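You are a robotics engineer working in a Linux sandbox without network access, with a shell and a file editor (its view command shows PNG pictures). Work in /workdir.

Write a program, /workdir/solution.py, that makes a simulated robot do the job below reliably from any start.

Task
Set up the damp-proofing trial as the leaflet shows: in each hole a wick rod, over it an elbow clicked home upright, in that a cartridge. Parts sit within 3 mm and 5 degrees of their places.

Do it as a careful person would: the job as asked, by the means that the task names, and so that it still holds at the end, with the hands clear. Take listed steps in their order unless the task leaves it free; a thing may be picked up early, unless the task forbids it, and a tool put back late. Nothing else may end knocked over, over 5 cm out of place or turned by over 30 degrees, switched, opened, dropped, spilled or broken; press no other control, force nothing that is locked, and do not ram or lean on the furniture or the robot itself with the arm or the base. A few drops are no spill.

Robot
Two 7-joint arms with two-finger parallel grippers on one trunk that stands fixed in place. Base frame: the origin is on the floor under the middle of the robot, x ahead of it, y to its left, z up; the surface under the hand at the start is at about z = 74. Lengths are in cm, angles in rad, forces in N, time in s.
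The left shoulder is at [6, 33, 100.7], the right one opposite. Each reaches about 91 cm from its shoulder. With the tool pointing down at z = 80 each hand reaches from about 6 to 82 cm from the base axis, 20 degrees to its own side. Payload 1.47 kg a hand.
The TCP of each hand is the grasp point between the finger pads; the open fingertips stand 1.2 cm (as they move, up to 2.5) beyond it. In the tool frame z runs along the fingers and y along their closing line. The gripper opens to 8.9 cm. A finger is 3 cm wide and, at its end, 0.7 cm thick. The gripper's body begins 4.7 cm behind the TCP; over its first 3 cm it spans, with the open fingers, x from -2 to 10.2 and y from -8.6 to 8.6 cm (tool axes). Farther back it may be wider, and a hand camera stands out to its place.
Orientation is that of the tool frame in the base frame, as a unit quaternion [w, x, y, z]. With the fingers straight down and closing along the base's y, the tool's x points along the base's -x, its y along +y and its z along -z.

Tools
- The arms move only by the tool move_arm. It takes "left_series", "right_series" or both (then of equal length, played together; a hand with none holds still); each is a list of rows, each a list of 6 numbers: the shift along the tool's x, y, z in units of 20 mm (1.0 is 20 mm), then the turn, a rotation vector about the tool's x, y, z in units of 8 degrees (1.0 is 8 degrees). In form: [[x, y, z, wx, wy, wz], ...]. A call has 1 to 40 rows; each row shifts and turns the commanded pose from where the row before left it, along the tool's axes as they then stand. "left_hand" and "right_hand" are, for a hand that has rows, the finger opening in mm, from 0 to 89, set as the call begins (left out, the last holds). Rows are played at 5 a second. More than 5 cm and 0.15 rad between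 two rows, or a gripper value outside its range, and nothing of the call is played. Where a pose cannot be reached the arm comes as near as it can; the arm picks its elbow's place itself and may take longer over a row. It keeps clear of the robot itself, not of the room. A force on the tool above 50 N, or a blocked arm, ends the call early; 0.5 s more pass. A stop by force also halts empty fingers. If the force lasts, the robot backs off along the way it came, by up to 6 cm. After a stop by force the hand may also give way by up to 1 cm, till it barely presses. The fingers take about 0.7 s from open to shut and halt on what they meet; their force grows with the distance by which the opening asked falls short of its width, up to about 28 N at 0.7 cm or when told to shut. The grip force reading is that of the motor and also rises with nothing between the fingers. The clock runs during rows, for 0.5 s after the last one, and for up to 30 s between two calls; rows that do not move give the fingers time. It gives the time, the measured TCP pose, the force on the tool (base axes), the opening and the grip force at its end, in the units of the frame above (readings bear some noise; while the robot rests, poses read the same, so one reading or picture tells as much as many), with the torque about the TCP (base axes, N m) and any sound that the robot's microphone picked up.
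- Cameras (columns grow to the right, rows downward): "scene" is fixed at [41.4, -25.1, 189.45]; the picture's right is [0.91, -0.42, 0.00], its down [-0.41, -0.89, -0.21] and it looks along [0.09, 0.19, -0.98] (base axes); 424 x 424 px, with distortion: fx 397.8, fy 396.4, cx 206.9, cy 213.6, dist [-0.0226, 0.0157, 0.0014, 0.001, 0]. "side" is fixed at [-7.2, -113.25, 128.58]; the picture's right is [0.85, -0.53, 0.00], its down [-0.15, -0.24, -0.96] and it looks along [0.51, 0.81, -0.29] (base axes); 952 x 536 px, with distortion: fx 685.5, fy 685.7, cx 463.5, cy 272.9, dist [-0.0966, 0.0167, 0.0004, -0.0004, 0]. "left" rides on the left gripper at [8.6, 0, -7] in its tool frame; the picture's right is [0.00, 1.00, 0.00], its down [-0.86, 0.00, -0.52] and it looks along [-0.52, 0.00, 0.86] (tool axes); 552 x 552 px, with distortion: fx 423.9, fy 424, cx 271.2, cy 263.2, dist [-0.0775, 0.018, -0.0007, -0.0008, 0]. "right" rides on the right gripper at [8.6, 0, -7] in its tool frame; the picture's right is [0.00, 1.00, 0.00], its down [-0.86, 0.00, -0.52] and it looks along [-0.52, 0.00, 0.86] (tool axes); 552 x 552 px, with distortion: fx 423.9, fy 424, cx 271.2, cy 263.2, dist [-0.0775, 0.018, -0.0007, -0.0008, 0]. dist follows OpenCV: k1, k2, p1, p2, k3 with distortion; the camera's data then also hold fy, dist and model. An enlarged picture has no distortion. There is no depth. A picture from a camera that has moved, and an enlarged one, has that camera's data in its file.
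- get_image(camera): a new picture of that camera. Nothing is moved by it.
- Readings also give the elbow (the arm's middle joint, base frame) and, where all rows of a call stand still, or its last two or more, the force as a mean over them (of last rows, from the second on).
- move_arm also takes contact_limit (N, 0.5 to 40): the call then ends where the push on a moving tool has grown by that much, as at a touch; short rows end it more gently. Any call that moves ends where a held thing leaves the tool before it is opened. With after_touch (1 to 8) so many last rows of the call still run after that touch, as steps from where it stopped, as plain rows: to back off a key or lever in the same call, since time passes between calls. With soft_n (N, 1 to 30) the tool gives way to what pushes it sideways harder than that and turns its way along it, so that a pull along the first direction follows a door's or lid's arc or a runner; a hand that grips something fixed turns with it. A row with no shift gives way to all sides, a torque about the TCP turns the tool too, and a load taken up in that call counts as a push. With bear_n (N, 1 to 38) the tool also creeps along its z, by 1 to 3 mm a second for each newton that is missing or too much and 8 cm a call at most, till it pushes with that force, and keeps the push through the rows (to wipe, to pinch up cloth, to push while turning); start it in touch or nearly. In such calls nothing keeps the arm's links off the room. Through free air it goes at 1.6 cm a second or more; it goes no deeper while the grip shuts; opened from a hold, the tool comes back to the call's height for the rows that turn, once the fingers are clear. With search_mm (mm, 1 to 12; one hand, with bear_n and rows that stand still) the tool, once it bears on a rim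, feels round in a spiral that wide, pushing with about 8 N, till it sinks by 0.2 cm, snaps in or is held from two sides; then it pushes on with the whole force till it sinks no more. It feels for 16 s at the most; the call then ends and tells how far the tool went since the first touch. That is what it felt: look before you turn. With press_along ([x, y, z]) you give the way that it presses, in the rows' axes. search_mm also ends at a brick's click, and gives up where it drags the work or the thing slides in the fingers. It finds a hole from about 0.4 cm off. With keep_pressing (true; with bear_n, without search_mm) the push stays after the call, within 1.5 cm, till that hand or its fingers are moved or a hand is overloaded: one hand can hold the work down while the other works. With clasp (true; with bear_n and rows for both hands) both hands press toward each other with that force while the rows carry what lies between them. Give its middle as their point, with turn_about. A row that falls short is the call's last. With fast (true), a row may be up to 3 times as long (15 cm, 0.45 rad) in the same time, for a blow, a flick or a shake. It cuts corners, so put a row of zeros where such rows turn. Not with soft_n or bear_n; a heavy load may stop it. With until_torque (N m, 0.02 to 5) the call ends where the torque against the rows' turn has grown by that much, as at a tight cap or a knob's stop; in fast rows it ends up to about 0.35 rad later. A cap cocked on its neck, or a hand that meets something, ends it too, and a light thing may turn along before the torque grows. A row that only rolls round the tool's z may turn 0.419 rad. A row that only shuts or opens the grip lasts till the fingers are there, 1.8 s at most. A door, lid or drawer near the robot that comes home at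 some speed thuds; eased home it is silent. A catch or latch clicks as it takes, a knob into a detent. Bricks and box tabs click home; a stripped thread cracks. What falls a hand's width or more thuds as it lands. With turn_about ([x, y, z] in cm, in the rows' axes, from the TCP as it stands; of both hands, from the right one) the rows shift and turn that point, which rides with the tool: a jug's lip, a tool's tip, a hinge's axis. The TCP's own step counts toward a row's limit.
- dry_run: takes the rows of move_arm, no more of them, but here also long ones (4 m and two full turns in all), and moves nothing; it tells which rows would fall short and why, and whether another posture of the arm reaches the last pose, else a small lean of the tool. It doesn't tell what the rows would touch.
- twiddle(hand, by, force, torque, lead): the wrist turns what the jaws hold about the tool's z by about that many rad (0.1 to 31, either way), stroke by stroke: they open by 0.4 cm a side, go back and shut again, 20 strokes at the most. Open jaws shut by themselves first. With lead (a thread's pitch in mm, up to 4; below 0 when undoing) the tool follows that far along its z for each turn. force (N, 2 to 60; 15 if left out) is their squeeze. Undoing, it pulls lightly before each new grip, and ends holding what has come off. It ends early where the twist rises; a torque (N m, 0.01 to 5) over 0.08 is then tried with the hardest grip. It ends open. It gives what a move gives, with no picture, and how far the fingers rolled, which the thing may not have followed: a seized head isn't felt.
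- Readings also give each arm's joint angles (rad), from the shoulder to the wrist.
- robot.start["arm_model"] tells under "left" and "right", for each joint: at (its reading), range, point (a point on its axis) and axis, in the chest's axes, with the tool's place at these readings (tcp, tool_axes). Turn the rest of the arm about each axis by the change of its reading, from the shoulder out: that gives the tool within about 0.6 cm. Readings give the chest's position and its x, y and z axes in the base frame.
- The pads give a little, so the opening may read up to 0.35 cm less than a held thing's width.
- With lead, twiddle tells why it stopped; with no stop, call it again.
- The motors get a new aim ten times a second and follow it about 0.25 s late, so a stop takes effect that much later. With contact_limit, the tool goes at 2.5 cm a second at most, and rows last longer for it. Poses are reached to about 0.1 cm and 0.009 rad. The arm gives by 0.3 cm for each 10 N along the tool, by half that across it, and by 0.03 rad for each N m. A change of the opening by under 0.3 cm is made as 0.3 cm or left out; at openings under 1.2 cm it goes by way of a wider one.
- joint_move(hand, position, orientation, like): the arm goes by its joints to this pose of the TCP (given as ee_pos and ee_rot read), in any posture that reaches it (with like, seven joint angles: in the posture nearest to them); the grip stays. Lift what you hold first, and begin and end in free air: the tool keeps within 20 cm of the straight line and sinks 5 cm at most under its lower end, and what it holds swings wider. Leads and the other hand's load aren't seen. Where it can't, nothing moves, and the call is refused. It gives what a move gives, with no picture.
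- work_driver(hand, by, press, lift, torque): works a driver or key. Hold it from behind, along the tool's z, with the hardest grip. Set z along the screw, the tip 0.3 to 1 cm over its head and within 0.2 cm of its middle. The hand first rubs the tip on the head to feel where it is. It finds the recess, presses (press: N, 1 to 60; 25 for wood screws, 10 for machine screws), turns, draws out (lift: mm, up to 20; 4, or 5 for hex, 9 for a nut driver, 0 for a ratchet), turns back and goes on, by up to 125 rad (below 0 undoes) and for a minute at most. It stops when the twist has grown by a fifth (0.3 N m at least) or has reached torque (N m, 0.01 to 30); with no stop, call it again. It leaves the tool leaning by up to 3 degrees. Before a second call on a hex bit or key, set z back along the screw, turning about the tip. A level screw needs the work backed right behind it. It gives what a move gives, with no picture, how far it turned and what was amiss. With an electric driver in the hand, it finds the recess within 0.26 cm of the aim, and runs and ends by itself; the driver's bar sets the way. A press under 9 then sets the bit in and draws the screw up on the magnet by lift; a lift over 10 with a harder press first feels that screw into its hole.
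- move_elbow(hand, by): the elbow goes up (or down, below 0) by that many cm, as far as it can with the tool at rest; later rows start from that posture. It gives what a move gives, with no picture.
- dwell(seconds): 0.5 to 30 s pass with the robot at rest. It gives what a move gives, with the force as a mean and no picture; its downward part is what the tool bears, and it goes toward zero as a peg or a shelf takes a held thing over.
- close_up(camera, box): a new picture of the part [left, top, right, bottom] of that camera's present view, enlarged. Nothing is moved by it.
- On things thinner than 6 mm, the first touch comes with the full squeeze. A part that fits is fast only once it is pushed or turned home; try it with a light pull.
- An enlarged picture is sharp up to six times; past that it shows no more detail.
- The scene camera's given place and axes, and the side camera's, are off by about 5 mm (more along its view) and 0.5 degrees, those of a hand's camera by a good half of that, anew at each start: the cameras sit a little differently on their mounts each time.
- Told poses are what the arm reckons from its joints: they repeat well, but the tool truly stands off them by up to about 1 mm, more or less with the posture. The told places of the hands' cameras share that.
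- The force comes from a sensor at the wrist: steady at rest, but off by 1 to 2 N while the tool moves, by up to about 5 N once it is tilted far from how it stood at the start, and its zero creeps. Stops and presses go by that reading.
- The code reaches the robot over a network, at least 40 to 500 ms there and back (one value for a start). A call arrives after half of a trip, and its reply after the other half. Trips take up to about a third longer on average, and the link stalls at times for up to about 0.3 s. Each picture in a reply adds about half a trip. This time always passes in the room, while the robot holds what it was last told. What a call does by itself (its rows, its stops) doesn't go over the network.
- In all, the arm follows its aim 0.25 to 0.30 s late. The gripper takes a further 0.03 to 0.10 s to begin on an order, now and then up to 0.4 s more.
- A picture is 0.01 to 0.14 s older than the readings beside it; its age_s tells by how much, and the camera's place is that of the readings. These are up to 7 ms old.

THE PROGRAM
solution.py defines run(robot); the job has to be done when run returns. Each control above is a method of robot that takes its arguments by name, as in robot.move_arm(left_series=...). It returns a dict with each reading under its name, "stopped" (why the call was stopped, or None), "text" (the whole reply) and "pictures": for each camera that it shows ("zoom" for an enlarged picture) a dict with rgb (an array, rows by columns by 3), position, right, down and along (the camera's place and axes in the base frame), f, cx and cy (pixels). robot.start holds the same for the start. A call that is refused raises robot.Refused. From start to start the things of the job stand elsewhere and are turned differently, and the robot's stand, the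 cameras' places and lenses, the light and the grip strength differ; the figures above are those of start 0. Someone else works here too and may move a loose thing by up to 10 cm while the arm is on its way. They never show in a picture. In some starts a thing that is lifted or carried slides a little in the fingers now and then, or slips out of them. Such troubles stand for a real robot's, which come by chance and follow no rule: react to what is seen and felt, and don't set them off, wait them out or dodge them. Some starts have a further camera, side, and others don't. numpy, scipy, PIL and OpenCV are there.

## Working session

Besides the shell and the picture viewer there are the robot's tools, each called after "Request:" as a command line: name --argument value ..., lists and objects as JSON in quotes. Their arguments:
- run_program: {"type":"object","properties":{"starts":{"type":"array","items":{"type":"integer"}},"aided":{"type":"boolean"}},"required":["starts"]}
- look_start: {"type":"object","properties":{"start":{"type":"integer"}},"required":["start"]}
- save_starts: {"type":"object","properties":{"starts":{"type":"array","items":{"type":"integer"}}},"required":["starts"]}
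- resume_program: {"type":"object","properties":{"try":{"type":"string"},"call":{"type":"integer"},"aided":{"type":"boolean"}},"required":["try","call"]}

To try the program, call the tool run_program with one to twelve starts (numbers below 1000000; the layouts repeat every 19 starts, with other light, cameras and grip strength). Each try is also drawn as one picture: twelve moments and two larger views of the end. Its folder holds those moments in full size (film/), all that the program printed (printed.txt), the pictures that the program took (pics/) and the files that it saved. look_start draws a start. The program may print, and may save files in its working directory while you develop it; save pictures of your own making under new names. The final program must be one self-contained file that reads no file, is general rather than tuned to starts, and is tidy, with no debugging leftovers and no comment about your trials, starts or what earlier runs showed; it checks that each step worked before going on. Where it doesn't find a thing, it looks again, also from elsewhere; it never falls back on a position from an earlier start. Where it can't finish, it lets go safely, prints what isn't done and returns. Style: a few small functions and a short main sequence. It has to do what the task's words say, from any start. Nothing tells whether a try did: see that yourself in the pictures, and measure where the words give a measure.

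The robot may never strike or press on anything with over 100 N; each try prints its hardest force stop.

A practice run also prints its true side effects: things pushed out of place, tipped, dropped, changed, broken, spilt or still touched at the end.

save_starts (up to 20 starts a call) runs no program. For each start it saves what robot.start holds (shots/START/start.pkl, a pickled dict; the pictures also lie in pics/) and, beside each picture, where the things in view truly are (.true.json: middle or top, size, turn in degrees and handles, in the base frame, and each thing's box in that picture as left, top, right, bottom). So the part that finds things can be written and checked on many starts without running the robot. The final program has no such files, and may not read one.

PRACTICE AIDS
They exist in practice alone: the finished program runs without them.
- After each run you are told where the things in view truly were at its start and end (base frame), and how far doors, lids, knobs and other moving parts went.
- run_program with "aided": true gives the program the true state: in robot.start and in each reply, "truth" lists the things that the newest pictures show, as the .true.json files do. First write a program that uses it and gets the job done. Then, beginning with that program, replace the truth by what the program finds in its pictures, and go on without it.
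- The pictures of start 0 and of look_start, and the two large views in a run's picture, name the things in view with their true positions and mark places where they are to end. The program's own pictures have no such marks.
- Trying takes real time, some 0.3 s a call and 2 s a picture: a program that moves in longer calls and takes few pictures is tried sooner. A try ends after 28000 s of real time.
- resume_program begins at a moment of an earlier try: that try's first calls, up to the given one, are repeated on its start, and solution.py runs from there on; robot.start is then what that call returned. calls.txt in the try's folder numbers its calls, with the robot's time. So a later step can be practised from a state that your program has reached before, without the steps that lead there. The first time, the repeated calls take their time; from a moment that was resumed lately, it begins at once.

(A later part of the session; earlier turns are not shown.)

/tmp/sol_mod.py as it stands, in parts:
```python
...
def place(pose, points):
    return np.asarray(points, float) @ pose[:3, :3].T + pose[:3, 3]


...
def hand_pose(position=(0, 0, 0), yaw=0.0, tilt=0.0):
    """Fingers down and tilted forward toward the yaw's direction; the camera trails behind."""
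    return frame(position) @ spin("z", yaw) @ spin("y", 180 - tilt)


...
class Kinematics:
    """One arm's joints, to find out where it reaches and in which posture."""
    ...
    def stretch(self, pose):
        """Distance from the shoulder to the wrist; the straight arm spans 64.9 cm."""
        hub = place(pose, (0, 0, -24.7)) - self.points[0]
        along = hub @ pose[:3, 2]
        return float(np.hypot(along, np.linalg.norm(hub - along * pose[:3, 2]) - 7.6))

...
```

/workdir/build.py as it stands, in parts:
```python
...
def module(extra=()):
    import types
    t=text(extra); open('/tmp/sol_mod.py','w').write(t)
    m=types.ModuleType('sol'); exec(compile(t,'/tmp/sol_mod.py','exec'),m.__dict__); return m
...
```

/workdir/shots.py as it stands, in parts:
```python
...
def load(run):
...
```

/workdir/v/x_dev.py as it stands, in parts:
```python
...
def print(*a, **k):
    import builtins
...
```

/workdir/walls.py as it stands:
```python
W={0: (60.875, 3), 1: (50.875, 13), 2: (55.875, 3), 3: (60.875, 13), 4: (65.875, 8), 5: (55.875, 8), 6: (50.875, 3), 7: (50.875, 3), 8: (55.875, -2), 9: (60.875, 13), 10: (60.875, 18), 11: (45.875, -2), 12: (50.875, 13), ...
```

```bash
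cd /workdir; cat src/h_moves.py src/i_job.py
```

```text
# ---------------------------------------------------------------- getting about and looking

FIRST_LOOKS = {"left": [((33, 45, 111), 0, -11), ((33, 16, 111), 0, -11), ((50, 35, 108), -20, -10)],
               "right": [((33, -42, 111), 0, -11), ((33, -13, 111), 0, -11), ((58, -25, 108), 0, -5)]}
FURTHER_LOOKS = [(16, -16), (16, 16), (14, -42), (14, 42), (-14, -45), (-14, -15), (-14, 15), (-14, 45),
                 (16, 0), (-5, -30), (-5, 0), (-5, 30), (35, -45), (35, 45)]


def aloft(bench, arm, pose, skin):
    """The pose, raised until the hand may swing over everything."""
    top = max([TABLE_Z + 14.5] + [place(thing.pose, thing.kind.skin)[:, 2].max() for thing in bench.things])
    return arm.within_reach(raised(pose, max(0, top + 6 - place(pose, skin)[:, 2].min())))


def clear_way(bench, arm, goal, skin, ignore=()):
    ways = routes(bench, arm, arm.aim, goal, skin, ignore, arm.read("joint angles")[6])
    return next(filter(arm.can_follow, itertools.islice(ways, 5)), None)


def travel(bench, arm, goal, skin=None, ignore=()):
    """Go along a clear way to a pose."""
    way = clear_way(bench, arm, goal, arm.skin if skin is None else skin, ignore)
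    insist(arm.follow(way) if way else "no clear way")


def fly(bench, arm, goal, skin=None, ignore=()):
    """Go up, and then by the joints to above a pose."""
    skin = arm.skin if skin is None else skin
    top = aloft(bench, arm, arm.aim, skin)
    if distance(arm.aim, top) > 0.5:
        way = clear_way(bench, arm, top, skin, ignore)
        insist(arm.follow(way) if way else arm.go(top, contact_limit=12))
    arm.swing_to(aloft(bench, arm, goal, skin))


def make_room(bench, arms, worker=None):
    """Take every arm but the working one to its rest."""
    for arm in arms:
        if arm is not worker and not arm.resting:
            fly(bench, arm, arm.rest_pose)


def survey(arms):
    """Look over the table with both hands; gives what stands there."""
    views = []
    for arm, other in zip(arms, arms[::-1]):
        other.swing_to(other.rest_pose)
        shots = []
        for look in FIRST_LOOKS[arm.name]:
            arm.swing_to(hand_pose(*look))
            shots.append((arm.photograph(), arm.pose, arm.gap))
        arm.calibrate(shots)
        views += [arm.view(*shot) for shot in shots]
    wall = find_wall(views)
    if wall is None:
        raise Setback("the wall was not found")
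    bench = Bench(wall, find_table(views))
    bench.observe(views)
    for thing in bench.things:
        thing.doubtful = False
    return bench


def viewpoint(bench, arms, point, earlier):
    """The arm and the pose that give the best view of a point, from another side than some earlier views."""
    best = (np.inf, None, None)
    for arm, yaw, tilt in itertools.product(arms, range(0, 360, 30), (-30, -15, 0, 15)):
        camera = hand_pose((0, 0, 0), yaw, tilt) @ arm.mount
        pose = hand_pose(point - camera[:3, 3] + camera[:3, 2] * 36 / camera[2, 2], yaw, tilt)
        pose = aloft(bench, arm, pose, hand_skin(8.9))
        x, y, z = place(inverse(pose @ arm.mount), point)
        eye = place(pose, arm.mount[:3, 3])
        cost = (arm.strain(pose) / 4 + 4 * (x ** 2 + y ** 2) / z ** 2 + z / 30 + 0.1 * arm.resting
                + max(0, 1.5 - bench.room([frame()], np.linspace(eye, point, 30)[:-5]))
                + sum(max(0, 3 - np.linalg.norm(eye - view.pose[:3, 3]) / 10) for view in earlier)
                + 9 * (bench.room([pose], hand_skin(8.9)) < 3))
        best = min(best, (cost, arm, pose), key=lambda option: option[0])
    return best[1:]


def look_at(bench, arms, point, count=1):
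    """Views of a point, all taken by one arm."""
    views, choice = [], arms
    for _ in range(count):
        arm, pose = viewpoint(bench, choice, point, views)
        with contextlib.suppress(Setback):
            make_room(bench, arms, arm)
            fly(bench, arm, pose)
            arm.jaws(8.9)
            views, choice = views + [arm.look()], [arm]
    return views


def study(bench, arms):
    """Look from three sides at parts that have turned up or moved, and at patches of a missing part's colour."""
    for thing in [thing for kind in PARTS for thing in bench.loose(kind) if thing.doubtful]:
        bench.locate(look_at(bench, arms, thing.middle(), 3), thing.kind, thing.middle(), thing)
    patches = sorted(bench.patches, key=lambda patch: -patch[0])
    for size, kind, point in [patch for patch in patches if len(bench.all(patch[1])) < patch[1].count][:1]:
        bench.locate(look_at(bench, arms, point, 3), kind, point)


def take_stock(bench, arms, near=None, thorough=False):
    """Look from further places for as long as a part is missing, first near where it was."""
    points = [place(bench.wall, (x, y, 3)) for x, y in FURTHER_LOOKS]
    if near is not None:
        points = sorted(points + [np.r_[near[:2], TABLE_Z + 3]], key=lambda point: np.linalg.norm(point[:2] - near[:2]))
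    for point in points:
        bench.patches = []
        if thorough or bench.missing():
            bench.observe(look_at(bench, arms, point))
        study(bench, arms)


def gauge_wall(bench, arms, arm):
    """Measure the holes from close by, so that they are known the way this arm reckons."""
    views = []
    make_room(bench, arms, arm)
    for y in (-15 * arm.side, 0, 15 * arm.side):
        pose = arm.within_reach(bench.wall @ hand_pose((-8, y, 13), 0, 15))
        with contextlib.suppress(Setback):
            if not views:
                fly(bench, arm, pose)
                arm.jaws(8.9)
            travel(bench, arm, pose)
            views.append(arm.look())
    for view, thing in itertools.product(views, bench.things):
        if place(inverse(bench.wall), thing.middle())[0] < 3:
            view.hidden |= view.cover(thing.kind.shape, thing.pose, 4)
    wall, share = fit([WALL] + MOUTHS, bench.wall, [(view, view.hidden) for view in views],
                      (0.3, 0.3, 0.2, 0.1, 0.1, 0.6)) if views else (None, 0)
    arm.wall = wall if share > 0.3 else bench.wall


# ---------------------------------------------------------------- handling one part

SNUG, LOOSE = (0.1, 0.03, 0.1, 0.2, 0.5, 0.2), (0.6, 0.03, 0.6, 0.3, 6, 0.3)
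SLIDES = [frame()] + [shift(x, 0, z) @ spin("y", turn) for x in (-0.7, 0.7) for z in (-0.7, 0.7) for turn in (-14, 0, 14)]
LEANS = [frame()] + [spin(axis, turn) for axis in "xy" for turn in (-2, 2)]
NUDGES = [(0, 0), (0, 0.25), (0, -0.25), (0.25, 0), (-0.25, 0), (0, 0.5), (0, -0.5)]
BORE_DEPTH, BORE_PLAY, MAX_OVERHANG, MAX_LEAN = 1.4, 0.22, 4.65, 1.6


def check_pick(move):
    """Look at the thing to be taken; gives the hand's pose for that."""
    bench, thing, missing = move.bench, move.thing, move.bench.missing()
    bench.observe([move.arm.look()])
    if thing in bench.things and thing.match < 0.4:
        bench.things.remove(thing)
    grasp = thing.pose @ move.pick.turn @ move.grip.pose
    if thing not in bench.things or distance(grasp, move.pick.pose) > 1.5 or angle(grasp, move.pick.pose) > 10:
        raise Setback(f"the {move.kind.name} is not where it was")
    insist(bench.missing() > missing and "a part has gone from its place")
    if bench.room(approach(grasp), hand_skin(round(move.pick.opening, 1)), [thing]) < 0.1:
        raise Setback(f"no room at the {move.kind.name}")
    return grasp


def line_up(move):
    """Come to hover over the thing, until two looks agree on its place; gives the hand's pose for taking it."""
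    fly(move.bench, move.arm, back_off(move.pick.pose, HOVER))
    move.arm.jaws(move.pick.opening)
    grasp = check_pick(move)
    for _ in range(3):
        travel(move.bench, move.arm, back_off(grasp, HOVER))
        before, grasp = grasp, check_pick(move)
        if distance(before, grasp) < 0.4:
            return grasp
    raise Setback(f"the place of the {move.kind.name} is unclear")


def take(move):
    """Close the fingers on the thing."""
    arm, thing = move.arm, move.thing
    grasp = move.pick.pose = line_up(move)
    try:
        arm.settle(back_off(grasp, HOVER - 1))
        insist(arm.go(grasp, 1.0, contact_limit=8))
        arm.jaws(0)
        insist(not move.in_hand() and f"the {move.kind.name} was not gripped well")
    except Setback:
        thing.failed_grasps.append(grasp)
        arm.jaws(move.pick.opening)
        arm.go(back_off(grasp, HOVER))
        raise
    move.bench.things.remove(thing)


def carry(move):
    """Lift the held part and bring it to just before its goal."""
    bench, arm, ready, ignore = move.bench, move.arm, move.goal.ready(move.hand()), move.drop.ignore
    insist(arm.go(raised(arm.aim, LIFT), 0.6))
    way = clear_way(bench, arm, ready, move.skin(), ignore)
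    if way:
        return insist(arm.follow(way))
    fly(bench, arm, ready, move.skin(), ignore)
    travel(bench, arm, ready, move.skin(), ignore)


def gauge_grip(move):
    """See how the part sits in the fingers now, for it may have slid."""
    view, tool, shapes = move.arm.look(), move.arm.pose, [move.kind.shape]
    view.blockers, view.colours["pale"] = (fingers(move.arm.gap, PADS + LINKS[:2]), tool), view.colours["grey"]
    views, pads = [(view, np.zeros_like(view.hidden))], tool @ shift(z=1)
    pose, share = fit(shapes, tool @ move.held, views, SNUG, pads, (6, 4, 3))
    guesses = [fit(shapes, pads @ slide @ shift(z=-1) @ move.held, views, LOOSE, pads, (28, 20, 12, 7, 4, 3)) for slide in SLIDES]
    slid, slid_share = max(guesses, key=lambda guess: guess[1])
    if slid_share > max(0.45, share + 0.14):
        pose, _ = fit(shapes, slid, views, LOOSE, pads, (6, 4, 3))
    move.held = inverse(tool) @ pose


def press(arm, end, direction, limit, beyond, clicks=False):
    """Push toward a pose, yielding sideways, until it clicks, bottoms or is passed; gives the way left and whether it is firm.

    A part has bottomed when it stands still near the pose under clearly more force than it took to slide.
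    """
    unloaded, arm.snapped, righted, sliding, before = arm.read("ft_force"), False, 0.0, 0.0, np.inf
    arm.go(end, 0.4, contact_limit=min(8, limit))
    for _ in range(40):
        force, pose, aim = arm.read("ft_force") - unloaded, arm.pose, arm.aim
        push, left = -force @ direction, (end - pose)[:3, 3] @ direction
        sliding, before = max(sliding, push) if before - left > 0.12 else sliding, left
        firm = arm.snapped or not clicks and left < 0.5 and push > min(sliding + 4, limit)
        if firm or push > limit or left + beyond < 0.08:
            break
        if angle(pose, end) > 0.5 and righted < 2.5:
            righted += 0.7 * angle(pose, end)
            aim = frame(aim[:3, 3], twist(np.r_[0, 0, 0, 0.7 * turn_between(pose, end)])[:3, :3] @ aim[:3, :3])
        step = np.clip(left - 0.1, 0.3 if beyond and limit > 8 else 0.15, 0.5 if push < limit - 8 else 0.3)
        if arm.go(frame(step * direction + 0.03 * (force + push * direction)) @ aim, 0.25):
            break
    arm.go(frame(-left * direction) @ end)
    return left, firm or arm.snapped


def feed(move):
    """Bring the held part into its place, or as far as the fingers may go; tells whether it is surely home."""
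    bench, arm, goal, kind = move.bench, move.arm, move.goal, move.kind
    across = np.array([bench.wall[:3, 1], np.cross(goal.direction, bench.wall[:3, 1])])
    for nudge in NUDGES:
        gauge_grip(move)
        hand = frame(nudge @ across) @ move.hand()
        cramped = bench.room(goal.passes(hand), hand_skin(move.grip.width), move.drop.ignore) < 0.15
        if cramped or distance(hand, goal.deepest(hand)) > MAX_OVERHANG:
            insist(goal.hole is not None and f"the {kind.name} has slid too far in the fingers")
            hand = move.drop.pose
        arm.settle(goal.ready(hand))
        if goal.hole is None:
            left, home = press(arm, hand, goal.direction, 3, 0.6)
        else:
            left, home = press(arm, goal.deepest(hand), goal.direction, kind.force, 0.35 * (kind is not rod), kind is elbow)
        insist(not move.in_hand() and f"the {kind.name} has left the fingers")
        if left < (1.5 if goal.hole is None else kind.slack):
            return home and kind is not rod
        insist(arm.go(goal.ready(hand), 1.0))
    raise Setback(f"the {kind.name} does not go in")


def deliver(move):
    """Carry the held part to its goal and let go of it; tells whether it is surely home."""
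    carry(move)
    home, thing = feed(move), move.thing
    thing.pose, thing.hole, thing.seen_from = move.goal.pose @ move.drop.turn, move.goal.hole, np.inf
    thing.propped = False
    move.bench.things.append(thing)
    move.arm.jaws(move.drop.opening)
    return home


def drooping(move):
    """The pose that a rod sinks to when it is let go part way in its hole."""
    hole = move.target() @ inverse(rod.seat)
    middle = place(inverse(hole) @ move.arm.pose @ move.held, (0, 0, 0))[0] - BORE_DEPTH
    slope = BORE_PLAY / max(2.0, middle + 5.5) * (middle < 0)
    return hole @ shift(BORE_DEPTH, 0, -BORE_PLAY / 2) @ spin("y", -np.degrees(slope)) @ shift(middle)


def regrip(move, pose, grip):
    """Take hold of a part as it sits in its hole, set it straight and press it home."""
    arm, way = move.arm, move.goal.direction
    move.grip, move.held = grip, inverse(grip.pose)
    arm.go(pose @ grip.pose, 1.0, contact_limit=8)
    arm.jaws(0)
    if not move.in_hand():
        arm.jaws(move.drop.opening)
        move.bench.things.remove(move.thing)
        raise Setback(f"the {move.kind.name} has fallen out")
    arm.go(frame(-way * ((move.hand() - arm.aim)[:3, 3] @ way)) @ move.hand(), 0.3)
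    left, firm = press(arm, move.hand(), way, move.kind.force, 0.8)
    arm.jaws(move.drop.opening)
    return firm and left < 0.5


def push_home(move):
    """Push a part that sits in its hole the rest of the way with the closed fingers."""
    arm, way, kind = move.arm, move.goal.direction, move.kind
    tips = place(frame(turn=move.drop.pose[:3, :3]), [(x, 0, fingertip(0)) for x in (-1.49, 1.49)])
    lead = tips[(tips @ way).argmax()] if np.ptp(tips @ way) > 0.3 else tips.mean(0)
    hand = frame(place(move.target(), kind.back) - lead, move.drop.pose[:3, :3])
    behind = frame(-(kind.slack + 1) * way) @ hand
    insist(arm.slide(-way * ((arm.aim - behind)[:3, 3] @ way), contact_limit=12))
    arm.settle(behind)
    arm.jaws(0)
    left, firm = press(arm, hand, way, 38, 0.5, kind is elbow)
    insist(arm.go(behind))
    arm.jaws(move.drop.opening)
    return firm or abs(left) < 0.15


def inspect(move):
    """The pose of a cartridge that stands in its elbow."""
    arm, target = move.arm, move.target()
    insist(arm.go(back_off(target @ move.grip.pose, 4)))
    view, nozzle = arm.look(), target @ shift(z=2)
    views = [(view, move.bench.hiding(view, cartridge, target, move.thing))]
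    guesses = [fit([CARTRIDGE], nozzle @ lean @ shift(z=-2), views, (0.12, 0.12, 0.12, 3, 3, 0.01), nozzle, (7, 5, 3, 3))
               for lean in LEANS]
    pose, share = max(guesses, key=lambda guess: guess[1])
    return pose if share > 0.5 else target


def finish(move, home):
    """Set right what is still amiss with a part that has been let go in its hole."""
    for _ in range(5):
        if not home:
            home = regrip(move, drooping(move), END_GRIP) if move.kind is rod else push_home(move)
            continue
        pose = inspect(move) if move.kind is cartridge else move.target()
        if angle(pose, move.target()) < MAX_LEAN:
            return
        home = regrip(move, pose, move.grip)
    insist(not home and f"the {move.kind.name} is not home")


def set_down(move):
    """Put a part that is still in the hand onto a free spot, or else back where it was taken."""
    bench, arm, thing = move.bench, move.arm, move.thing
    spots = free_spots(bench, thing, arm.pose[:3, 3], keep_off=move.kind is cartridge)
    for posture in (move.kind.postures[0], nearest_posture(thing)):
        for goal in table_goals(bench, thing, spots, posture, (0, 90, 270)):
            for drop in sorted(goal.stances(arm, move.grip, []), key=lambda drop: drop.cost + angle(drop.pose, arm.pose) / 200):
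                if drop.opening:
                    move.goal, move.drop = goal, drop
                    return deliver(move)
    move.goal, move.drop = Goal(bench, move.kind, thing.pose), move.pick
    return deliver(move)


# ---------------------------------------------------------------- the job

def recover(move, arms):
    """After a setback, put down what is still in the hand and look for what has gone."""
    bench, thing = move.bench, move.thing
    thing.setbacks += 1
    for _ in range(3):
        if thing not in bench.things and move.in_hand():
            with contextlib.suppress(Setback):
                set_down(move)
    insist(thing not in bench.things and move.in_hand() and f"the {move.kind.name} cannot be put down")
    take_stock(bench, arms, move.arm.pose[:3, 3])


def fill(bench, arms, kind, hole):
    """Get a part of a kind into a hole."""
    goal, searches = Goal(bench, kind, bench.wall @ HOLES[hole] @ kind.seat, hole), 0
    for _ in range(16):
        move = next(filter(None, moves_toward(bench, arms, goal, next((arm for arm in arms if not arm.resting), None))), None)
        if move is None:
            searches += 1
            insist(searches > 2 and f"no {kind.name} can be taken")
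            take_stock(bench, arms, thorough=True)
            continue
        try:
            for arm in sorted(arms, key=lambda arm: arm is move.arm):
                if move.goal is goal and arm.wall is None:
                    gauge_wall(bench, arms, arm)
            make_room(bench, arms, move.arm)
            take(move)
            home = deliver(move)
            if move.goal is goal:
                return finish(move, home)
        except Setback as setback:
            if move.thing in bench.things and move.thing.hole is not None:
                raise
            print("Setback:", setback)
            recover(move, arms)
    raise Setback("too many setbacks")


def let_go(bench, arms):
    """Lower whatever is still held until it rests on something, and take the hands away."""
    for arm in arms:
        if arm.gap > 0.5 and arm.read("finger_force") > 8:
            arm.go(raised(arm.aim, -30), contact_limit=3)
            arm.jaws(min(8.9, arm.gap + 2))
    with contextlib.suppress(Setback):
        make_room(bench, arms)


def run(robot):
    arms, bench = [Arm(robot, "left"), Arm(robot, "right")], None
    steps = list(itertools.product(PARTS, reversed(range(len(HOLES)))))
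    try:
        bench = survey(arms)
        take_stock(bench, arms)
        while steps:
            fill(bench, arms, *steps[0])
            steps.pop(0)
    except Setback as setback:
        print(f"Stopped ({setback}). Not done:", ", ".join(f"{kind.name} {hole + 1}" for kind, hole in steps))
    if bench:
        let_go(bench, arms)
```

```bash
cd /workdir; cat v/x_dev.py v/x_drop.py build.py ed.py shots.py sm.sh seg.py; ls runs | tail -30; ls
```

```text
# ======== dev logging
import pickle, time, traceback
np.set_printoptions(precision=2, suppress=True, linewidth=250)
LOG = open("log.txt", "w"); SHOTS = []; G = {"n": 0, "pic": 0, "t0": time.time(), "time": 0, "bench": None, "truth": None}
def log(*a):
    print(*a, file=LOG, flush=True)
def ypr(P):
    return np.array([wrapped(heading(P[:3, 1]) - 90), -np.degrees(np.arcsin(np.clip(P[2, 0], -1, 1))), np.degrees(np.arcsin(P[2, 1]))]).round(1)
class Spy:
    def __init__(self, robot):
        self.r = robot; self.start = robot.start; self.Refused = robot.Refused
    def __getattr__(self, name):
        def call(**k):
            G["n"] += 1
            try:
                r = getattr(self.r, name)(**k)
            except self.Refused as e:
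                log(f"  #{G['n']} {name} REFUSED {e}"); raise
            if name == "get_image":
                G["truth"] = r.get("truth"); G["pic"] += 1; G["picture"] = r["pictures"][k["camera"]]
            elif name == "dry_run":
                if "would fall short" in r["text"]: log(f"  #{G['n']} dry", r["text"][:260].replace("\n", " | "))
            else:
                h = k.get("hand") or ("left" if "left_series" in k else "right")
                P = frame(r[h + "_ee_pos"], Rotation.from_quat(np.roll(r[h + "_ee_rot"], -1)).as_matrix())
                G["time"] = r["time"]
                extra = [l for l in r["text"].split("\n") if l.startswith("heard") or "reach" in l]
                log(f"  #{G['n']} t{r['time']:.0f} {h[0]} {'J' if name == 'joint_move' else len(k[h + '_series'])}", P[:3, 3], ypr(P), "F", np.round(r[h + "_ft_force"], 1),
                    "T", np.array(r[h + "_torque"]), "g", r[h + "_finger_gap"], "j3,7", np.array(r[h + "_joint angles"])[[2, 6]], (r["stopped"] or "")[-150:].replace("the commanded pose now lies on the row's line, as far along as the tool got", "")[-60 if "as much" in (r["stopped"] or "") else 0:], *extra)
            return r
        return call
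NAMES = {"wick rod": "wick rod", "elbow": "feed elbow", "cartridge": "fluid cartridge"}
def versus(kind, pose):
    c = place(pose, {"wick rod": (0, 0, 0), "elbow": (2.3, 0, 1.325), "cartridge": (0, 0, 7.25)}[kind.name])
    T = [t for t in G["truth"] or [] if t["name"] == NAMES[kind.name]]
    if not T: return f"est {c}"
    t = min(T, key=lambda t: np.linalg.norm(t["centre"] - c))
    ax = pose[:3, 2 if kind is cartridge else 0]
    return f"est-true {c - t['centre']} axis {ax} true {t['centre']} yaw {t['yaw']} tilt {t['tilt']} ft {t.get('foot_top_z')}"
def state():
    b = G["bench"]
    return b and dict(wall=b.wall, table=b.table, things=[(t.kind.name, t.pose, t.hole, t.seen_from) for t in b.things])
_look = Arm.look
def look(self):
    v = _look(self); p = dict(G["picture"]); p["rgb"] = cv2.imencode(".jpg", p["rgb"], [cv2.IMWRITE_JPEG_QUALITY, 97, cv2.IMWRITE_JPEG_SAMPLING_FACTOR, cv2.IMWRITE_JPEG_SAMPLING_FACTOR_444])[1]
    m = G.get("move")
    SHOTS.append(dict(n=G["n"], why=traceback.extract_stack()[-2].name, pic=p, arm=self.name, pose=self.pose, gap=self.gap, cast=self.cast, err=self.camera_error, wall=self.wall, truth=G["truth"], state=state(),
                      move=m and dict(kind=m.kind.name, held=m.held, grip=m.grip.pose, target=m.target(), hole=m.goal.hole)))
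    log(f"  #{G['n']} shot {len(SHOTS) - 1} {SHOTS[-1]['why']}")
    return v
Arm.look = look
def wrap(name, after=None, before=None):
    f = globals()[name]
    def g(*a, **k):
        s = before(*a, **k) if before else None
        try:
            r = f(*a, **k)
        except Setback as e:
            log(f"! {name}: {e}"); raise
        if after: after(r, s, *a, **k)
        return r
    globals()[name] = g
def _take(m):
    G["move"] = m
    log(f"== t{G['time']:.0f} real {time.time() - G['t0']:.0f} {m.arm.name} {m.kind.name} at", m.thing.middle(), "->", m.goal.hole if m.goal.hole is not None else m.goal.pose[:3, 3], "grip", m.kind.grips.index(m.grip), ypr(m.pick.pose), ypr(m.drop.pose), "open", m.pick.opening, m.drop.opening)
def _survey(r, s, arms):
    G["bench"] = r; log("survey wall", r.wall[:3, 3], heading(r.wall[:3, 0]), [(k.name, len(r.all(k))) for k in PARTS + (rest, rack)])
def _grip(r, s, m):
    D = m.held @ m.grip.pose
    log("> grip shift", place(m.held, m.kind.middle) - place(inverse(m.grip.pose), m.kind.middle), "turn", np.degrees(Rotation.from_matrix(D[:3, :3]).as_rotvec()), "SLID" if distance(s, m.held) > 0.3 or angle(s, m.held) > 1.8 else "", versus(m.kind, m.arm.pose @ m.held))
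wrap("survey", _survey); wrap("take", None, _take); wrap("deliver"); wrap("carry")
wrap("take_stock", lambda r, s, b, *a, **k: log("> stock", [(k.name, len(b.all(k))) for k in PARTS]))
wrap("check_pick", lambda r, s, m: log("> pick", versus(m.kind, m.thing.pose)))
wrap("gauge_grip", _grip, lambda m: m.held)
wrap("gauge_wall", lambda r, s, b, arms, a: log("> wall", a.name, a.wall[:3, 3], np.degrees(turn_between(frame(), a.wall)), a.wall is b.wall))
wrap("press", lambda r, s, a, *x: log("> press left", round(r[0], 2), r[1], "snap" if a.snapped else ""))
wrap("push_home", lambda r, s, m: log("> push", r)); wrap("regrip", lambda r, s, m, *a: log("> regrip", r))
wrap("set_down", None, lambda m: log("> set_down")); wrap("finish"); wrap("feed")
wrap("inspect", lambda r, s, m: log("> inspect off", place(r, m.kind.middle) - place(m.target(), m.kind.middle), np.degrees(turn_between(m.target(), r)), versus(m.kind, r)))
_locate = Bench.locate
def locate(self, views, kind, near, itself=None):
    n = len(self.things); _locate(self, views, kind, near, itself)
    t = itself or (self.things[-1] if len(self.things) > n else None)
    log("> locate", kind.name, len(views), "shot", len(SHOTS), "known" if itself else f"patch {near}", t and f"propped {t.propped} {versus(kind, t.pose)}")
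Bench.locate = locate
_run = run
def print(*a, **k):
    import builtins
    builtins.print(*a, **k) if k else (log("P", *a), "for the test" in str(a) or builtins.print(" ".join(map(str, a))[:60]))
def run(robot):
    try:
        _run(Spy(robot))
    except Exception:
        log(traceback.format_exc()); raise
    finally:
        log(f"END t{G['time']:.0f} real {time.time() - G['t0']:.0f} cpu {time.process_time():.0f}"); pickle.dump(SHOTS, open("shots.pkl", "wb"))


# ======== drop test
RNG = np.random.default_rng(int(abs(time.time() * 1e6)) % 10000000)
LEFT = {"wick rod": 2, "elbow": 2, "cartridge": 3}
_carry = carry
def carry(move):
    G["drop"] = move.kind.name if LEFT[move.kind.name] and RNG.random() < (0.3 if move.kind is cartridge and move.goal.hole is None else 0.45) else None
    try:
        return _carry(move)
    finally:
        G["drop"] = None
_follow = Arm.follow
def follow(self, way, **o):
    P = G.get("drop")
    if P is not None and len(way) > 6:
        G["drop"] = None; LEFT[P] -= 1
        k = int(RNG.integers(2, len(way) - 1))
        _follow(self, way[:k]); self.jaws(min(8.9, self.gap + 1.2)); self.jaws(0)
        log("> DROP at", self.pose[:3, 3])
        return "dropped for the test"
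    return _follow(self, way, **o)
Arm.follow = follow
_fill, SKIP = fill, set()
def fill(bench, arms, kind, hole):
    if hole in SKIP: return
    elbow.force = 9 if hole == 2 else 34
    try:
        _fill(bench, arms, kind, hole)
    except Setback as e:
        SKIP.add(hole); print("SKIP", kind.name, hole, e); log("> skip at shot", len(SHOTS)); let_go(bench, arms)
import sys,glob
def text(extra=()):
    return ''.join(open(f).read() for f in sorted(glob.glob('/workdir/src/[a-z]_*.py'))+list(extra))
def module(extra=()):
    import types
    t=text(extra); open('/tmp/sol_mod.py','w').write(t)
    m=types.ModuleType('sol'); exec(compile(t,'/tmp/sol_mod.py','exec'),m.__dict__); return m
if __name__=='__main__':
    open('/workdir/solution.py','w').write(text(sys.argv[1:]))
def sub(f,a,b):
    t=open(f).read(); assert t.count(a)==1,(f,a,t.count(a)); open(f,'w').write(t.replace(a,b))
def block(f,first,nxt,new):
    t=open(f).read(); i=t.index(first); j=t.index(nxt,i+1) if nxt else len(t); open(f,'w').write(t[:i]+new+t[j:])
import pickle,glob,cv2,numpy as np,build,dbg,mont
S=build.module(); np.set_printoptions(precision=2,suppress=True,linewidth=220)
K={k.name:k for k in (S.rod,S.elbow,S.cartridge,S.rest,S.rack)}
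def load(run):
    return pickle.load(open(f'/workdir/runs/{run}/shots.pkl','rb'))
def view(e,links=2):
    p=dict(e['pic']); p['rgb']=cv2.imdecode(p['rgb'],1)
    v=S.View(p,S.camera_pose(p)@e['err'],e['cast']); v.hidden=v.cover(S.fingers(e['gap'],S.PADS+S.LINKS[:links]),e['pose'],3); return v
def bench(e):
    b=S.Bench(e['state']['wall'],e['state']['table'])
    for n,P,h,sf in e['state']['things']:
        t=S.Thing(K[n],P,sf); t.hole=h; b.things.append(t)
    return b
#!/bin/bash
# sm.sh run from count : compact summary
grep -v "^  #" runs/$1/log.txt | grep -v -E "^! (deliver|carry|feed|set_down)|^> (press|regrip|wall|inspect)" | sed -E "s/ real [0-9]+//; s/ +/ /g; s/\[ /[/g; s/ \]/]/g; s/\('wick rod', (.)\), \('elbow', (.)\), \('cartridge', (.)\)/\1\2\3/; s/ ft \[.*//; s/> grip shift/> gs/" | awk '!/^> pick/ || P' P=${4:-0} | grep -n "" | sed -n "$2,$(($2+$3))p" | cut -c1-${W:-200}
import sys,re,glob
def seg(run,t0,t1):
    f=f'/workdir/runs/{run}/log.txt'; on=False
    for l in open(f):
        m=re.search(r' t(\d+) ',l)
        if m: on=t0<=int(m.group(1))<=t1
        if on:
            l=re.sub(r' j3,7 \[.*?\]','',l.rstrip()); l=l.replace('nd): the force on the tool changed by as much as was asked;','TOUCH').replace('; the commanded pose is now the measured one','')
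            l=re.sub(r' +',' ',l).replace('[ ','[').replace(' ]',']')
            if '-T' not in sys.argv: l=re.sub(r' T \[.*?\]','',l)
            print(l[:230])
seg(sys.argv[1],int(sys.argv[2]),int(sys.argv[3]))
018_start9
019_start13
019_start14
019_start15
019_start16
019_start17
019_start18
019_start3
019_start7
019_start8
019_start9
020_start0
020_start1
020_start11
020_start17
020_start3
020_start6
020_start8
020_start9
021_start0
021_start1
021_start13
021_start17
021_start3
021_start6
021_start7
021_start8
022_start13
023_start13
024_start13
base.py
build.py
cam.py
data.py
dbg.py
ed.py
kin.py
mont.py
pics
runs
seg.py
shots
shots.py
sm.sh
solution.py
src
start0
t1.py
t10.py
t11.py
t12.py
t13.py
t14.py
t15.py
t16.py
t17.py
t18.py
t19.py
t2.py
t20.py
t21.py
t22.py
t23.py
t24.py
t25.py
t26.py
t27.py
t28.py
t29.py
t3.py
t30.py
t31.py
t32.py
t33.py
t34.py
t35.py
t4.py
t5.py
t6.py
t7.py
t8.py
t9.py
truth.py
v
walls.py
```

```bash
cd /workdir; cat walls.py | head -20; cat t31.py t34.py; ls shots | head -30; ls shots/0 shots/0/pics; python3 - <<'E'
import json,glob
t=json.load(open(sorted(glob.glob('/workdir/shots/0/**/*scene*.true.json',recursive=True))[0]))
print(json.dumps(t)[:900])
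E
```

```text
W={0: (60.875, 3), 1: (50.875, 13), 2: (55.875, 3), 3: (60.875, 13), 4: (65.875, 8), 5: (55.875, 8), 6: (50.875, 3), 7: (50.875, 3), 8: (55.875, -2), 9: (60.875, 13), 10: (60.875, 18), 11: (45.875, -2), 12: (50.875, 13), 13: (45.875, 13), 14: (55.875, -2), 15: (50.875, 3), 16: (55.875, 8), 17: (60.875, 8), 18: (55.875, -2)}
from shots import *
import sys,time,itertools
def pick_views(run,point,last=26):
    sh=load(run); c=[]
    for e in sh[-last:]:
        if e['why'] not in('take_stock','look_at'): continue
        v=view(e); px=v.project(np.array(point,float)); d=v.pose[:3,3]-point
        if 60<px[0]<490 and 50<px[1]<420 and not v.hidden[int(px[1]),int(px[0])] and S.gaps(S.WALL,e['state']['wall'],np.linspace(point,v.pose[:3,3],30)).min()>0.5 and all(np.linalg.norm(v.pose[:3,3]-o.pose[:3,3])>8 for o in c): c.append(v)
    c.sort(key=lambda v:np.linalg.norm(v.pose[:3,3]-point))
    return c[:3],bench(sh[-1])
ims=[]
for r,k,p in ((0,S.rod,(53.1,-6.9,74.6)),(1,S.rod,(38.9,19.8,75.7)),(6,S.rod,(43.1,12.2,75.5)),(8,S.rod,(45.4,-2.1,75.4)),(3,S.elbow,(45.2,18,75.4)),(17,S.elbow,(48.4,11.8,76.7))):
    vs,b=pick_views(f'020_start{r}',np.array(p)); t=b.loose(k)[0]; t0=time.time()
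    b.locate(vs,k,t.middle(),t)
    print(r,len(vs),f'{time.time()-t0:.1f}s',t.propped,t.middle()-p,t.pose[:3,0],t.pose[:3,1],t.pose[:3,2])
    col=[]
    for v in vs:
        im=dbg.draw(S,v,[(k.shape,t.pose)],2); px=v.project(t.middle())*2
        col.append(cv2.getRectSubPix(im,(240,240),tuple(map(float,px))))
    ims.append(np.vstack(col+[col[0]*0]*(3-len(col))))
    pickle.dump(t.pose,open(f'v/pose_{r}.pkl','wb'))
cv2.imwrite('v/o.png',np.hstack(ims))
from shots import *
import sys
sh=load(sys.argv[1]); k=K[sys.argv[2]]
for i in map(int,sys.argv[3:]):
    e=sh[i]; b=bench(e); print('shot',i,e['why'],e['arm'],e['pose'][:3,3])
    for t in b.loose(k): print('  ',t.middle(),t.pose[:3,0],t.pose[:3,2],round(t.seen_from,1))
0
1
10
11
12
13
14
15
16
17
18
2
3
4
5
6
7
8
9
shots/0:
pics
start.pkl

shots/0/pics:
000_left.json
000_left.png
000_left.true.json
000_right.json
000_right.png
000_right.true.json
000_scene.json
000_scene.png
000_scene.true.json
000_side.json
000_side.png
000_side.true.json
{"time_s": 0.0, "things": [{"name": "wick rod", "centre": [41.5, 13.2, 76.0], "size": [1.2, 1.2, 11.4], "yaw": -88.0, "tilt": 90, "foot_top_z": [75.3, 76.7], "box": [138, 174, 173, 193]}, {"name": "fluid cartridge", "centre": [70.7, -39.0, 81.2], "size": [4.2, 4.2, 14.5], "yaw": 169.0, "tilt": 0, "foot_top_z": [74.0, 88.5], "box": [321, 296, 349, 314]}, {"name": "wick rod", "centre": [41.7, 8.7, 76.0], "size": [1.2, 1.2, 11.4], "yaw": -88.0, "tilt": 90, "foot_top_z": [75.3, 76.7], "box": [144, 187, 180, 206]}, {"name": "fluid cartridge", "centre": [54.7, -19.8, 81.2], "size": [4.2, 4.2, 14.5], "yaw": -169.0, "tilt": 0, "foot_top_z": [74.0, 88.5], "box": [237, 254, 256, 273]}, {"name": "wick rod", "centre": [41.8, 4.4, 76.0], "size": [1.2, 1.2, 11.4], "yaw": -88.0, "tilt": 90, "foot_top_z":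 [75.3, 76.7], "box": [150, 199, 187, 218]}, {"name": "fluid cartridge", "centre": [53.9, -1.0, 81.2
```

```bash
cd /workdir; for s in 6 7; do grep -n -B6 -m3 -E "no clear way|found no way" runs/021_start$s/log.txt | cut -c1-260 | sed -E 's/ +/ /g' | head -24; echo; done
```

```text
513- #455 t816 l 3 [ 42.36 29.8 104.32] [-179.9 0. 0.2] F [-0.3 0.5 0.2] T [-0.1 -0.05 0.01] g 8.88 j3,7 [-0.26 0.18] 
514- #456 shot 70 look_at
515-> locate elbow 3 shot 71 known propped False est-true [ 0.07 0.06 -0.12] axis [-0.17 -0.99 -0. ] true [29.0, 29.8, 75.4] yaw 170.0 tilt 90 ft [73.8, 76.9]
516-> stock [('wick rod', 5), ('elbow', 5), ('cartridge', 5)]
517- #457 t822 l J [ 23.98 50. 112.03] [89.9 -0. 0.2] F [0. 0. 0.6] T [-0.02 0.01 0.01] g 8.88 j3,7 [-0.25 -2.08] 
518-== t822 real 797 right elbow at [29.02 29.88 75.28] -> [36.62 -5.03 75.17] grip 14 [170.4 -42. -0. ] [-90.2 45. -0. ] open 4.7 4.7
519: #458 joint_move REFUSED it found no way there; nothing moved
520:! take: it found no way there; nothing moved
521:P Setback: it found no way there; nothing moved

670-> pick est-true [-0.06 0.09 -0.11] axis [-0.3 0.95 -0. ] true [35.8, 43.5, 75.4] yaw 17.0 tilt 90 ft [73.8, 76.9]
671- #593 dry left hand would fall short: row 8, 9, 10, 11, 12 (row 8: the arm would meet the robot's body; short by 0.7 cm and 0.0 rad; no clear posture reaches the last pose from here; it does with the tool turned by [-0.192, 0.14, -0.122] rad about the bas
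672- #594 dry left hand would fall short: row 8, 9, 10, 11, 12 (row 8: the arm would meet the robot's body; short by 0.7 cm and 0.0 rad; no clear posture reaches the last pose from here; it does with the tool turned by [-0.192, 0.14, -0.122] rad about the bas
673- #595 dry left hand would fall short: row 8, 9, 10, 11, 12 (row 8: the arm would meet the robot's body; short by 0.7 cm and 0.0 rad; no clear posture reaches the last pose from here; it does with the tool turned by [-0.192, 0.14, -0.122] rad about the bas
674- #596 dry left hand would fall short: row 8, 9, 10, 11, 12 (row 8: the arm would meet the robot's body; short by 0.7 cm and 0.0 rad; no clear posture reaches the last pose from here; it does with the tool turned by [-0.192, 0.14, -0.122] rad about the bas
675- #597 dry left hand would fall short: row 10, 11, 12, 13, 14 (row 10: the arm would meet the robot's body; short by 0.5 cm and 0.0 rad; no clear posture reaches the last pose from here; it does with the tool turned by [-0.192, 0.14, -0.122] rad about the 
676:! take: no clear way
677:P Setback: no clear way
--
683-> pick est-true [-0.06 0.09 -0.11] axis [-0.3 0.95 -0. ] true [35.8, 43.5, 75.4] yaw 17.0 tilt 90 ft [73.8, 76.9]
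684- #601 dry left hand would fall short: row 8, 9, 10, 11, 12 (row 8: the arm would meet the robot's body; short by 0.8 cm and 0.0 rad; no clear posture reaches the last pose from here; it does with the tool turned by [-0.192, 0.14, -0.122] rad about the bas
685- #602 dry left hand would fall short: row 8, 9, 10, 11, 12 (row 8: the arm would meet the robot's body; short by 0.8 cm and 0.0 rad; no clear posture reaches the last pose from here; it does with the tool turned by [-0.192, 0.14, -0.122] rad about the bas
686- #603 dry left hand would fall short: row 8, 9, 10, 11, 12 (row 8: the arm would meet the robot's body; short by 0.8 cm and 0.0 rad; no clear posture reaches the last pose from here; it does with the tool turned by [-0.192, 0.14, -0.122] rad about the bas
687- #604 dry left hand would fall short: row 8, 9, 10, 11, 12 (row 8: the arm would meet the robot's body; short by 0.8 cm and 0.0 rad; no clear posture reaches the last pose from here; it does with the tool turned by [-0.192, 0.14, -0.122] rad about the bas
688- #605 dry left hand would fall short: row 10, 11, 12, 13, 14 (row 10: the arm would meet the robot's body; short by 0.5 cm and 0.0 rad; no clear posture reaches the last pose from here; it does with the tool turned by [-0.192, 0.14, -0.122] rad about the 
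689:! take: no clear way
```

```bash
cd /workdir; cat > t36.py <<'E'
import json,glob,numpy as np,re,collections
from walls import W
np.set_printoptions(precision=1,suppress=True,linewidth=200)
R=collections.defaultdict(list)
for s in range(19):
    seen={}
    for f in glob.glob(f'shots/{s}/pics/*.true.json'):
        for t in json.load(open(f))['things']:
            seen[t['name'],tuple(t['centre'])]=t
    for (n,c),t in seen.items(): R[n].append(np.r_[np.array(c)-(*W[s],74),t['size']])
for n,v in R.items(): v=np.array(v); print(n,len(v),v.min(0),v.max(0))
import build; S=build.module()
import pickle
st=pickle.load(open('shots/0/start.pkl','rb'))
arms={n[0]:S.Kinematics(st,n) for n in('left','right')}
print(arms['l'].points, arms['l'].limits.T)
H=[]
for f in glob.glob('runs/0(1[6-9]|2[01])*/log.txt')+glob.glob('runs/01[6-9]*/log.txt')+glob.glob('runs/02[01]*/log.txt'):
    for l in open(f):
        m=re.match(r'  #\d+ t\d+ ([lr]) (\w+) \[(.*?)\] \[(.*?)\]',l)
        if m and 'reach' not in l:
            p=np.array(m[3].split(),float); y=np.array(m[4].split(),float)
            P=S.hand_pose(p,y[0],-y[1]); a=arms[m[1]]
            H.append(np.r_[a.stretch(P),S.place(P,(0,0,-24.7))*(1,a.side,1),p*(1,a.side,1),y[:2]])
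H=np.array(H); print(len(H),np.percentile(H[:,0],[0,0.1,1,5]))
print(H[np.argsort(H[:,0])[:400:40]])
print(H[np.argsort(H[:,1])[:4000:300]])
for a,P in ((arms['r'],S.hand_pose((29,29.9,76),170.4,42)),(arms['l'],S.hand_pose((35.8,43.5,76),-170,45))):
    print(a.stretch(P),S.place(P,(0,0,-24.7)))
E
python3 t36.py; grep -m2 -A3 "== .*elbow at \[35" runs/021_start7/log.txt | cut -c1-200
```

```text
wick rod 95 [-21.2 -21.3   2.    1.2   1.2  11.4] [-9.  20.9  2.   1.2  1.2 11.4]
fluid cartridge 95 [-24.7 -50.7   2.1   4.2   4.2  14.5] [27.8  5.3  7.6  4.2  4.2 14.5]
feed elbow 95 [-21.2  14.7   2.5   2.7   5.1   7.3] [ 5.5 48.6  2.5  2.7  5.1  7.3]
wick rest 12 [-19.1 -12.3   0.9  23.    8.    1.9] [-10.1  12.    0.9  23.    8.    1.9]
cartridge block 6 [ -6.9 -36.    1.4   6.   33.    2.8] [ -6.9 -36.    1.4   6.   33.    2.8]
[[  6.   33.  100.7]
 [  6.   33.  100.7]
 [  3.3  45.  127.3]
 [  7.7  42.5 128.9]
 [ 36.5  22.8 132.4]
 [ 36.5  22.8 132.4]
 [ 42.5  18.2 122.7]] [[-3.1 -2.  -3.1 -0.1 -3.1 -1.7 -3.1]
 [ 3.1  2.1  3.1  3.2  3.1  3.1  3.1]]
16860 [14.5 18.  22.9 30.1]
[[  14.5   27.5   29.8  104.    27.6   29.9   79.3 -140.5    0.1]
 [  18.8   28.9   31.4  111.6   28.9   31.5   86.9  164.8    0.1]
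 [  20.5   33.5   36.6  103.9   31.7   36.6   79.3    2.4    4. ]
 [  21.3   33.6   34.8  107.4   32.    35.4   82.8  -22.4    4. ]
 [  22.6   33.6   20.9  101.4   31.9   20.9   76.8    1.     3.9]
 [  23.5   36.1   39.7  103.9   34.4   39.4   79.3   12.5    3.9]
 [  24.2   36.9   26.4  103.9   36.9   26.4   79.2  -85.2    0. ]
 [  25.1   27.7   29.8  121.4   27.7   29.8   96.7 -140.5    0.1]
 [  25.8   38.8   27.1  101.4   37.    27.1   76.8   -0.6    4.1]
 [  26.2   37.1   26.5  110.9   37.1   26.5   86.2  -84.7    0. ]]
[[  49.9    0.8   79.1  132.4   -5.6   79.1  108.6    0.    15.1]
 [  39.8   24.    50.   136.6   24.    50.   112.   -90.1   -0.2]
 [  39.9   24.    50.1  136.7   24.    50.   112.    90.     0.2]
 [  40.2   28.3   13.1  135.2   33.    13.1  111.     0.1  -11.1]
 [  34.7   30.4   41.5  130.3   30.4   41.5  105.6  -30.1   -0.1]
 [  22.1   33.    24.5  109.1   34.8   24.2   84.5  172.1    4.2]
 [  42.5   35.2    5.7  128.3   35.2    5.7  103.6   30.3    0. ]
 [  58.1   36.5  -12.8  132.5   31.1   -9.7  108.5  -29.9   14.6]
 [  32.1   37.4   22.6  120.3   37.4   22.6   95.6    9.1    0. ]
 [  38.7   38.8    9.2  121.2   38.6    9.2   96.5  -30.1    0.3]
 [  31.9   39.6   22.5  116.7   39.6   22.5   92.  -139.4   -0.1]
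 [  39.9   40.6   38.6  129.1   37.4   44.1  105.3 -120.   -15. ]
 [  57.9   41.3  -18.2  119.8   41.3  -18.    95.2 -105.2   -0.6]
 [  56.5   41.8  -20.   104.7   40.1  -20.3   80.   -11.3    3.9]]
64.70569263451699 [45.3 27.1 94.4]
43.55403153749848 [53.  46.5 93.5]
== t1168 real 1070 left elbow at [35.7  43.56 75.29] -> [34.64 27.07 75.17] grip 16 [-162.7  -42.     0. ] [89.9 45.   0. ] open 4.7 4.7
  #589 t1172 l 12 [48.8  -6.88 96.89] [-0.   3.6 -0.2] F [0.  0.3 0.6] T [-0.04  0.01  0.01] g 4.32 j3,7 [-0.21 -2.41] 
  #590 t1176 l J [29.29 39.22 97.12] [-162.7  -42.    -0.1] F [0.4 0.4 0.5] T [-0.07  0.11 -0.03] g 4.32 j3,7 [-0.1  -1.93] 
  #591 t1177 l 3 [29.34 39.17 97.19] [-162.7  -42.    -0.1] F [0.1 0.3 0.5] T [-0.07  0.07 -0.04] g 4.72 j3,7 [-0.1  -1.93] 
--
== t1177 real 1079 left elbow at [35.7  43.56 75.29] -> [34.64 27.07 75.17] grip 16 [-162.7  -42.     0. ] [89.9 45.   0. ] open 4.7 4.7
  #598 t1182 l J [29.34 39.17 97.19] [-162.7  -42.    -0.1] F [0.3 0.3 0.6] T [-0.07  0.09 -0.04] g 4.72 j3,7 [-0.1  -1.93] 
  #599 t1183 l 3 [29.34 39.17 97.19] [-162.7  -42.    -0.1] F [0.2 0.6 0.3] T [-0.1   0.06 -0.07] g 4.72 j3,7 [-0.1  -1.93] 
  #600 shot 96 check_pick
```

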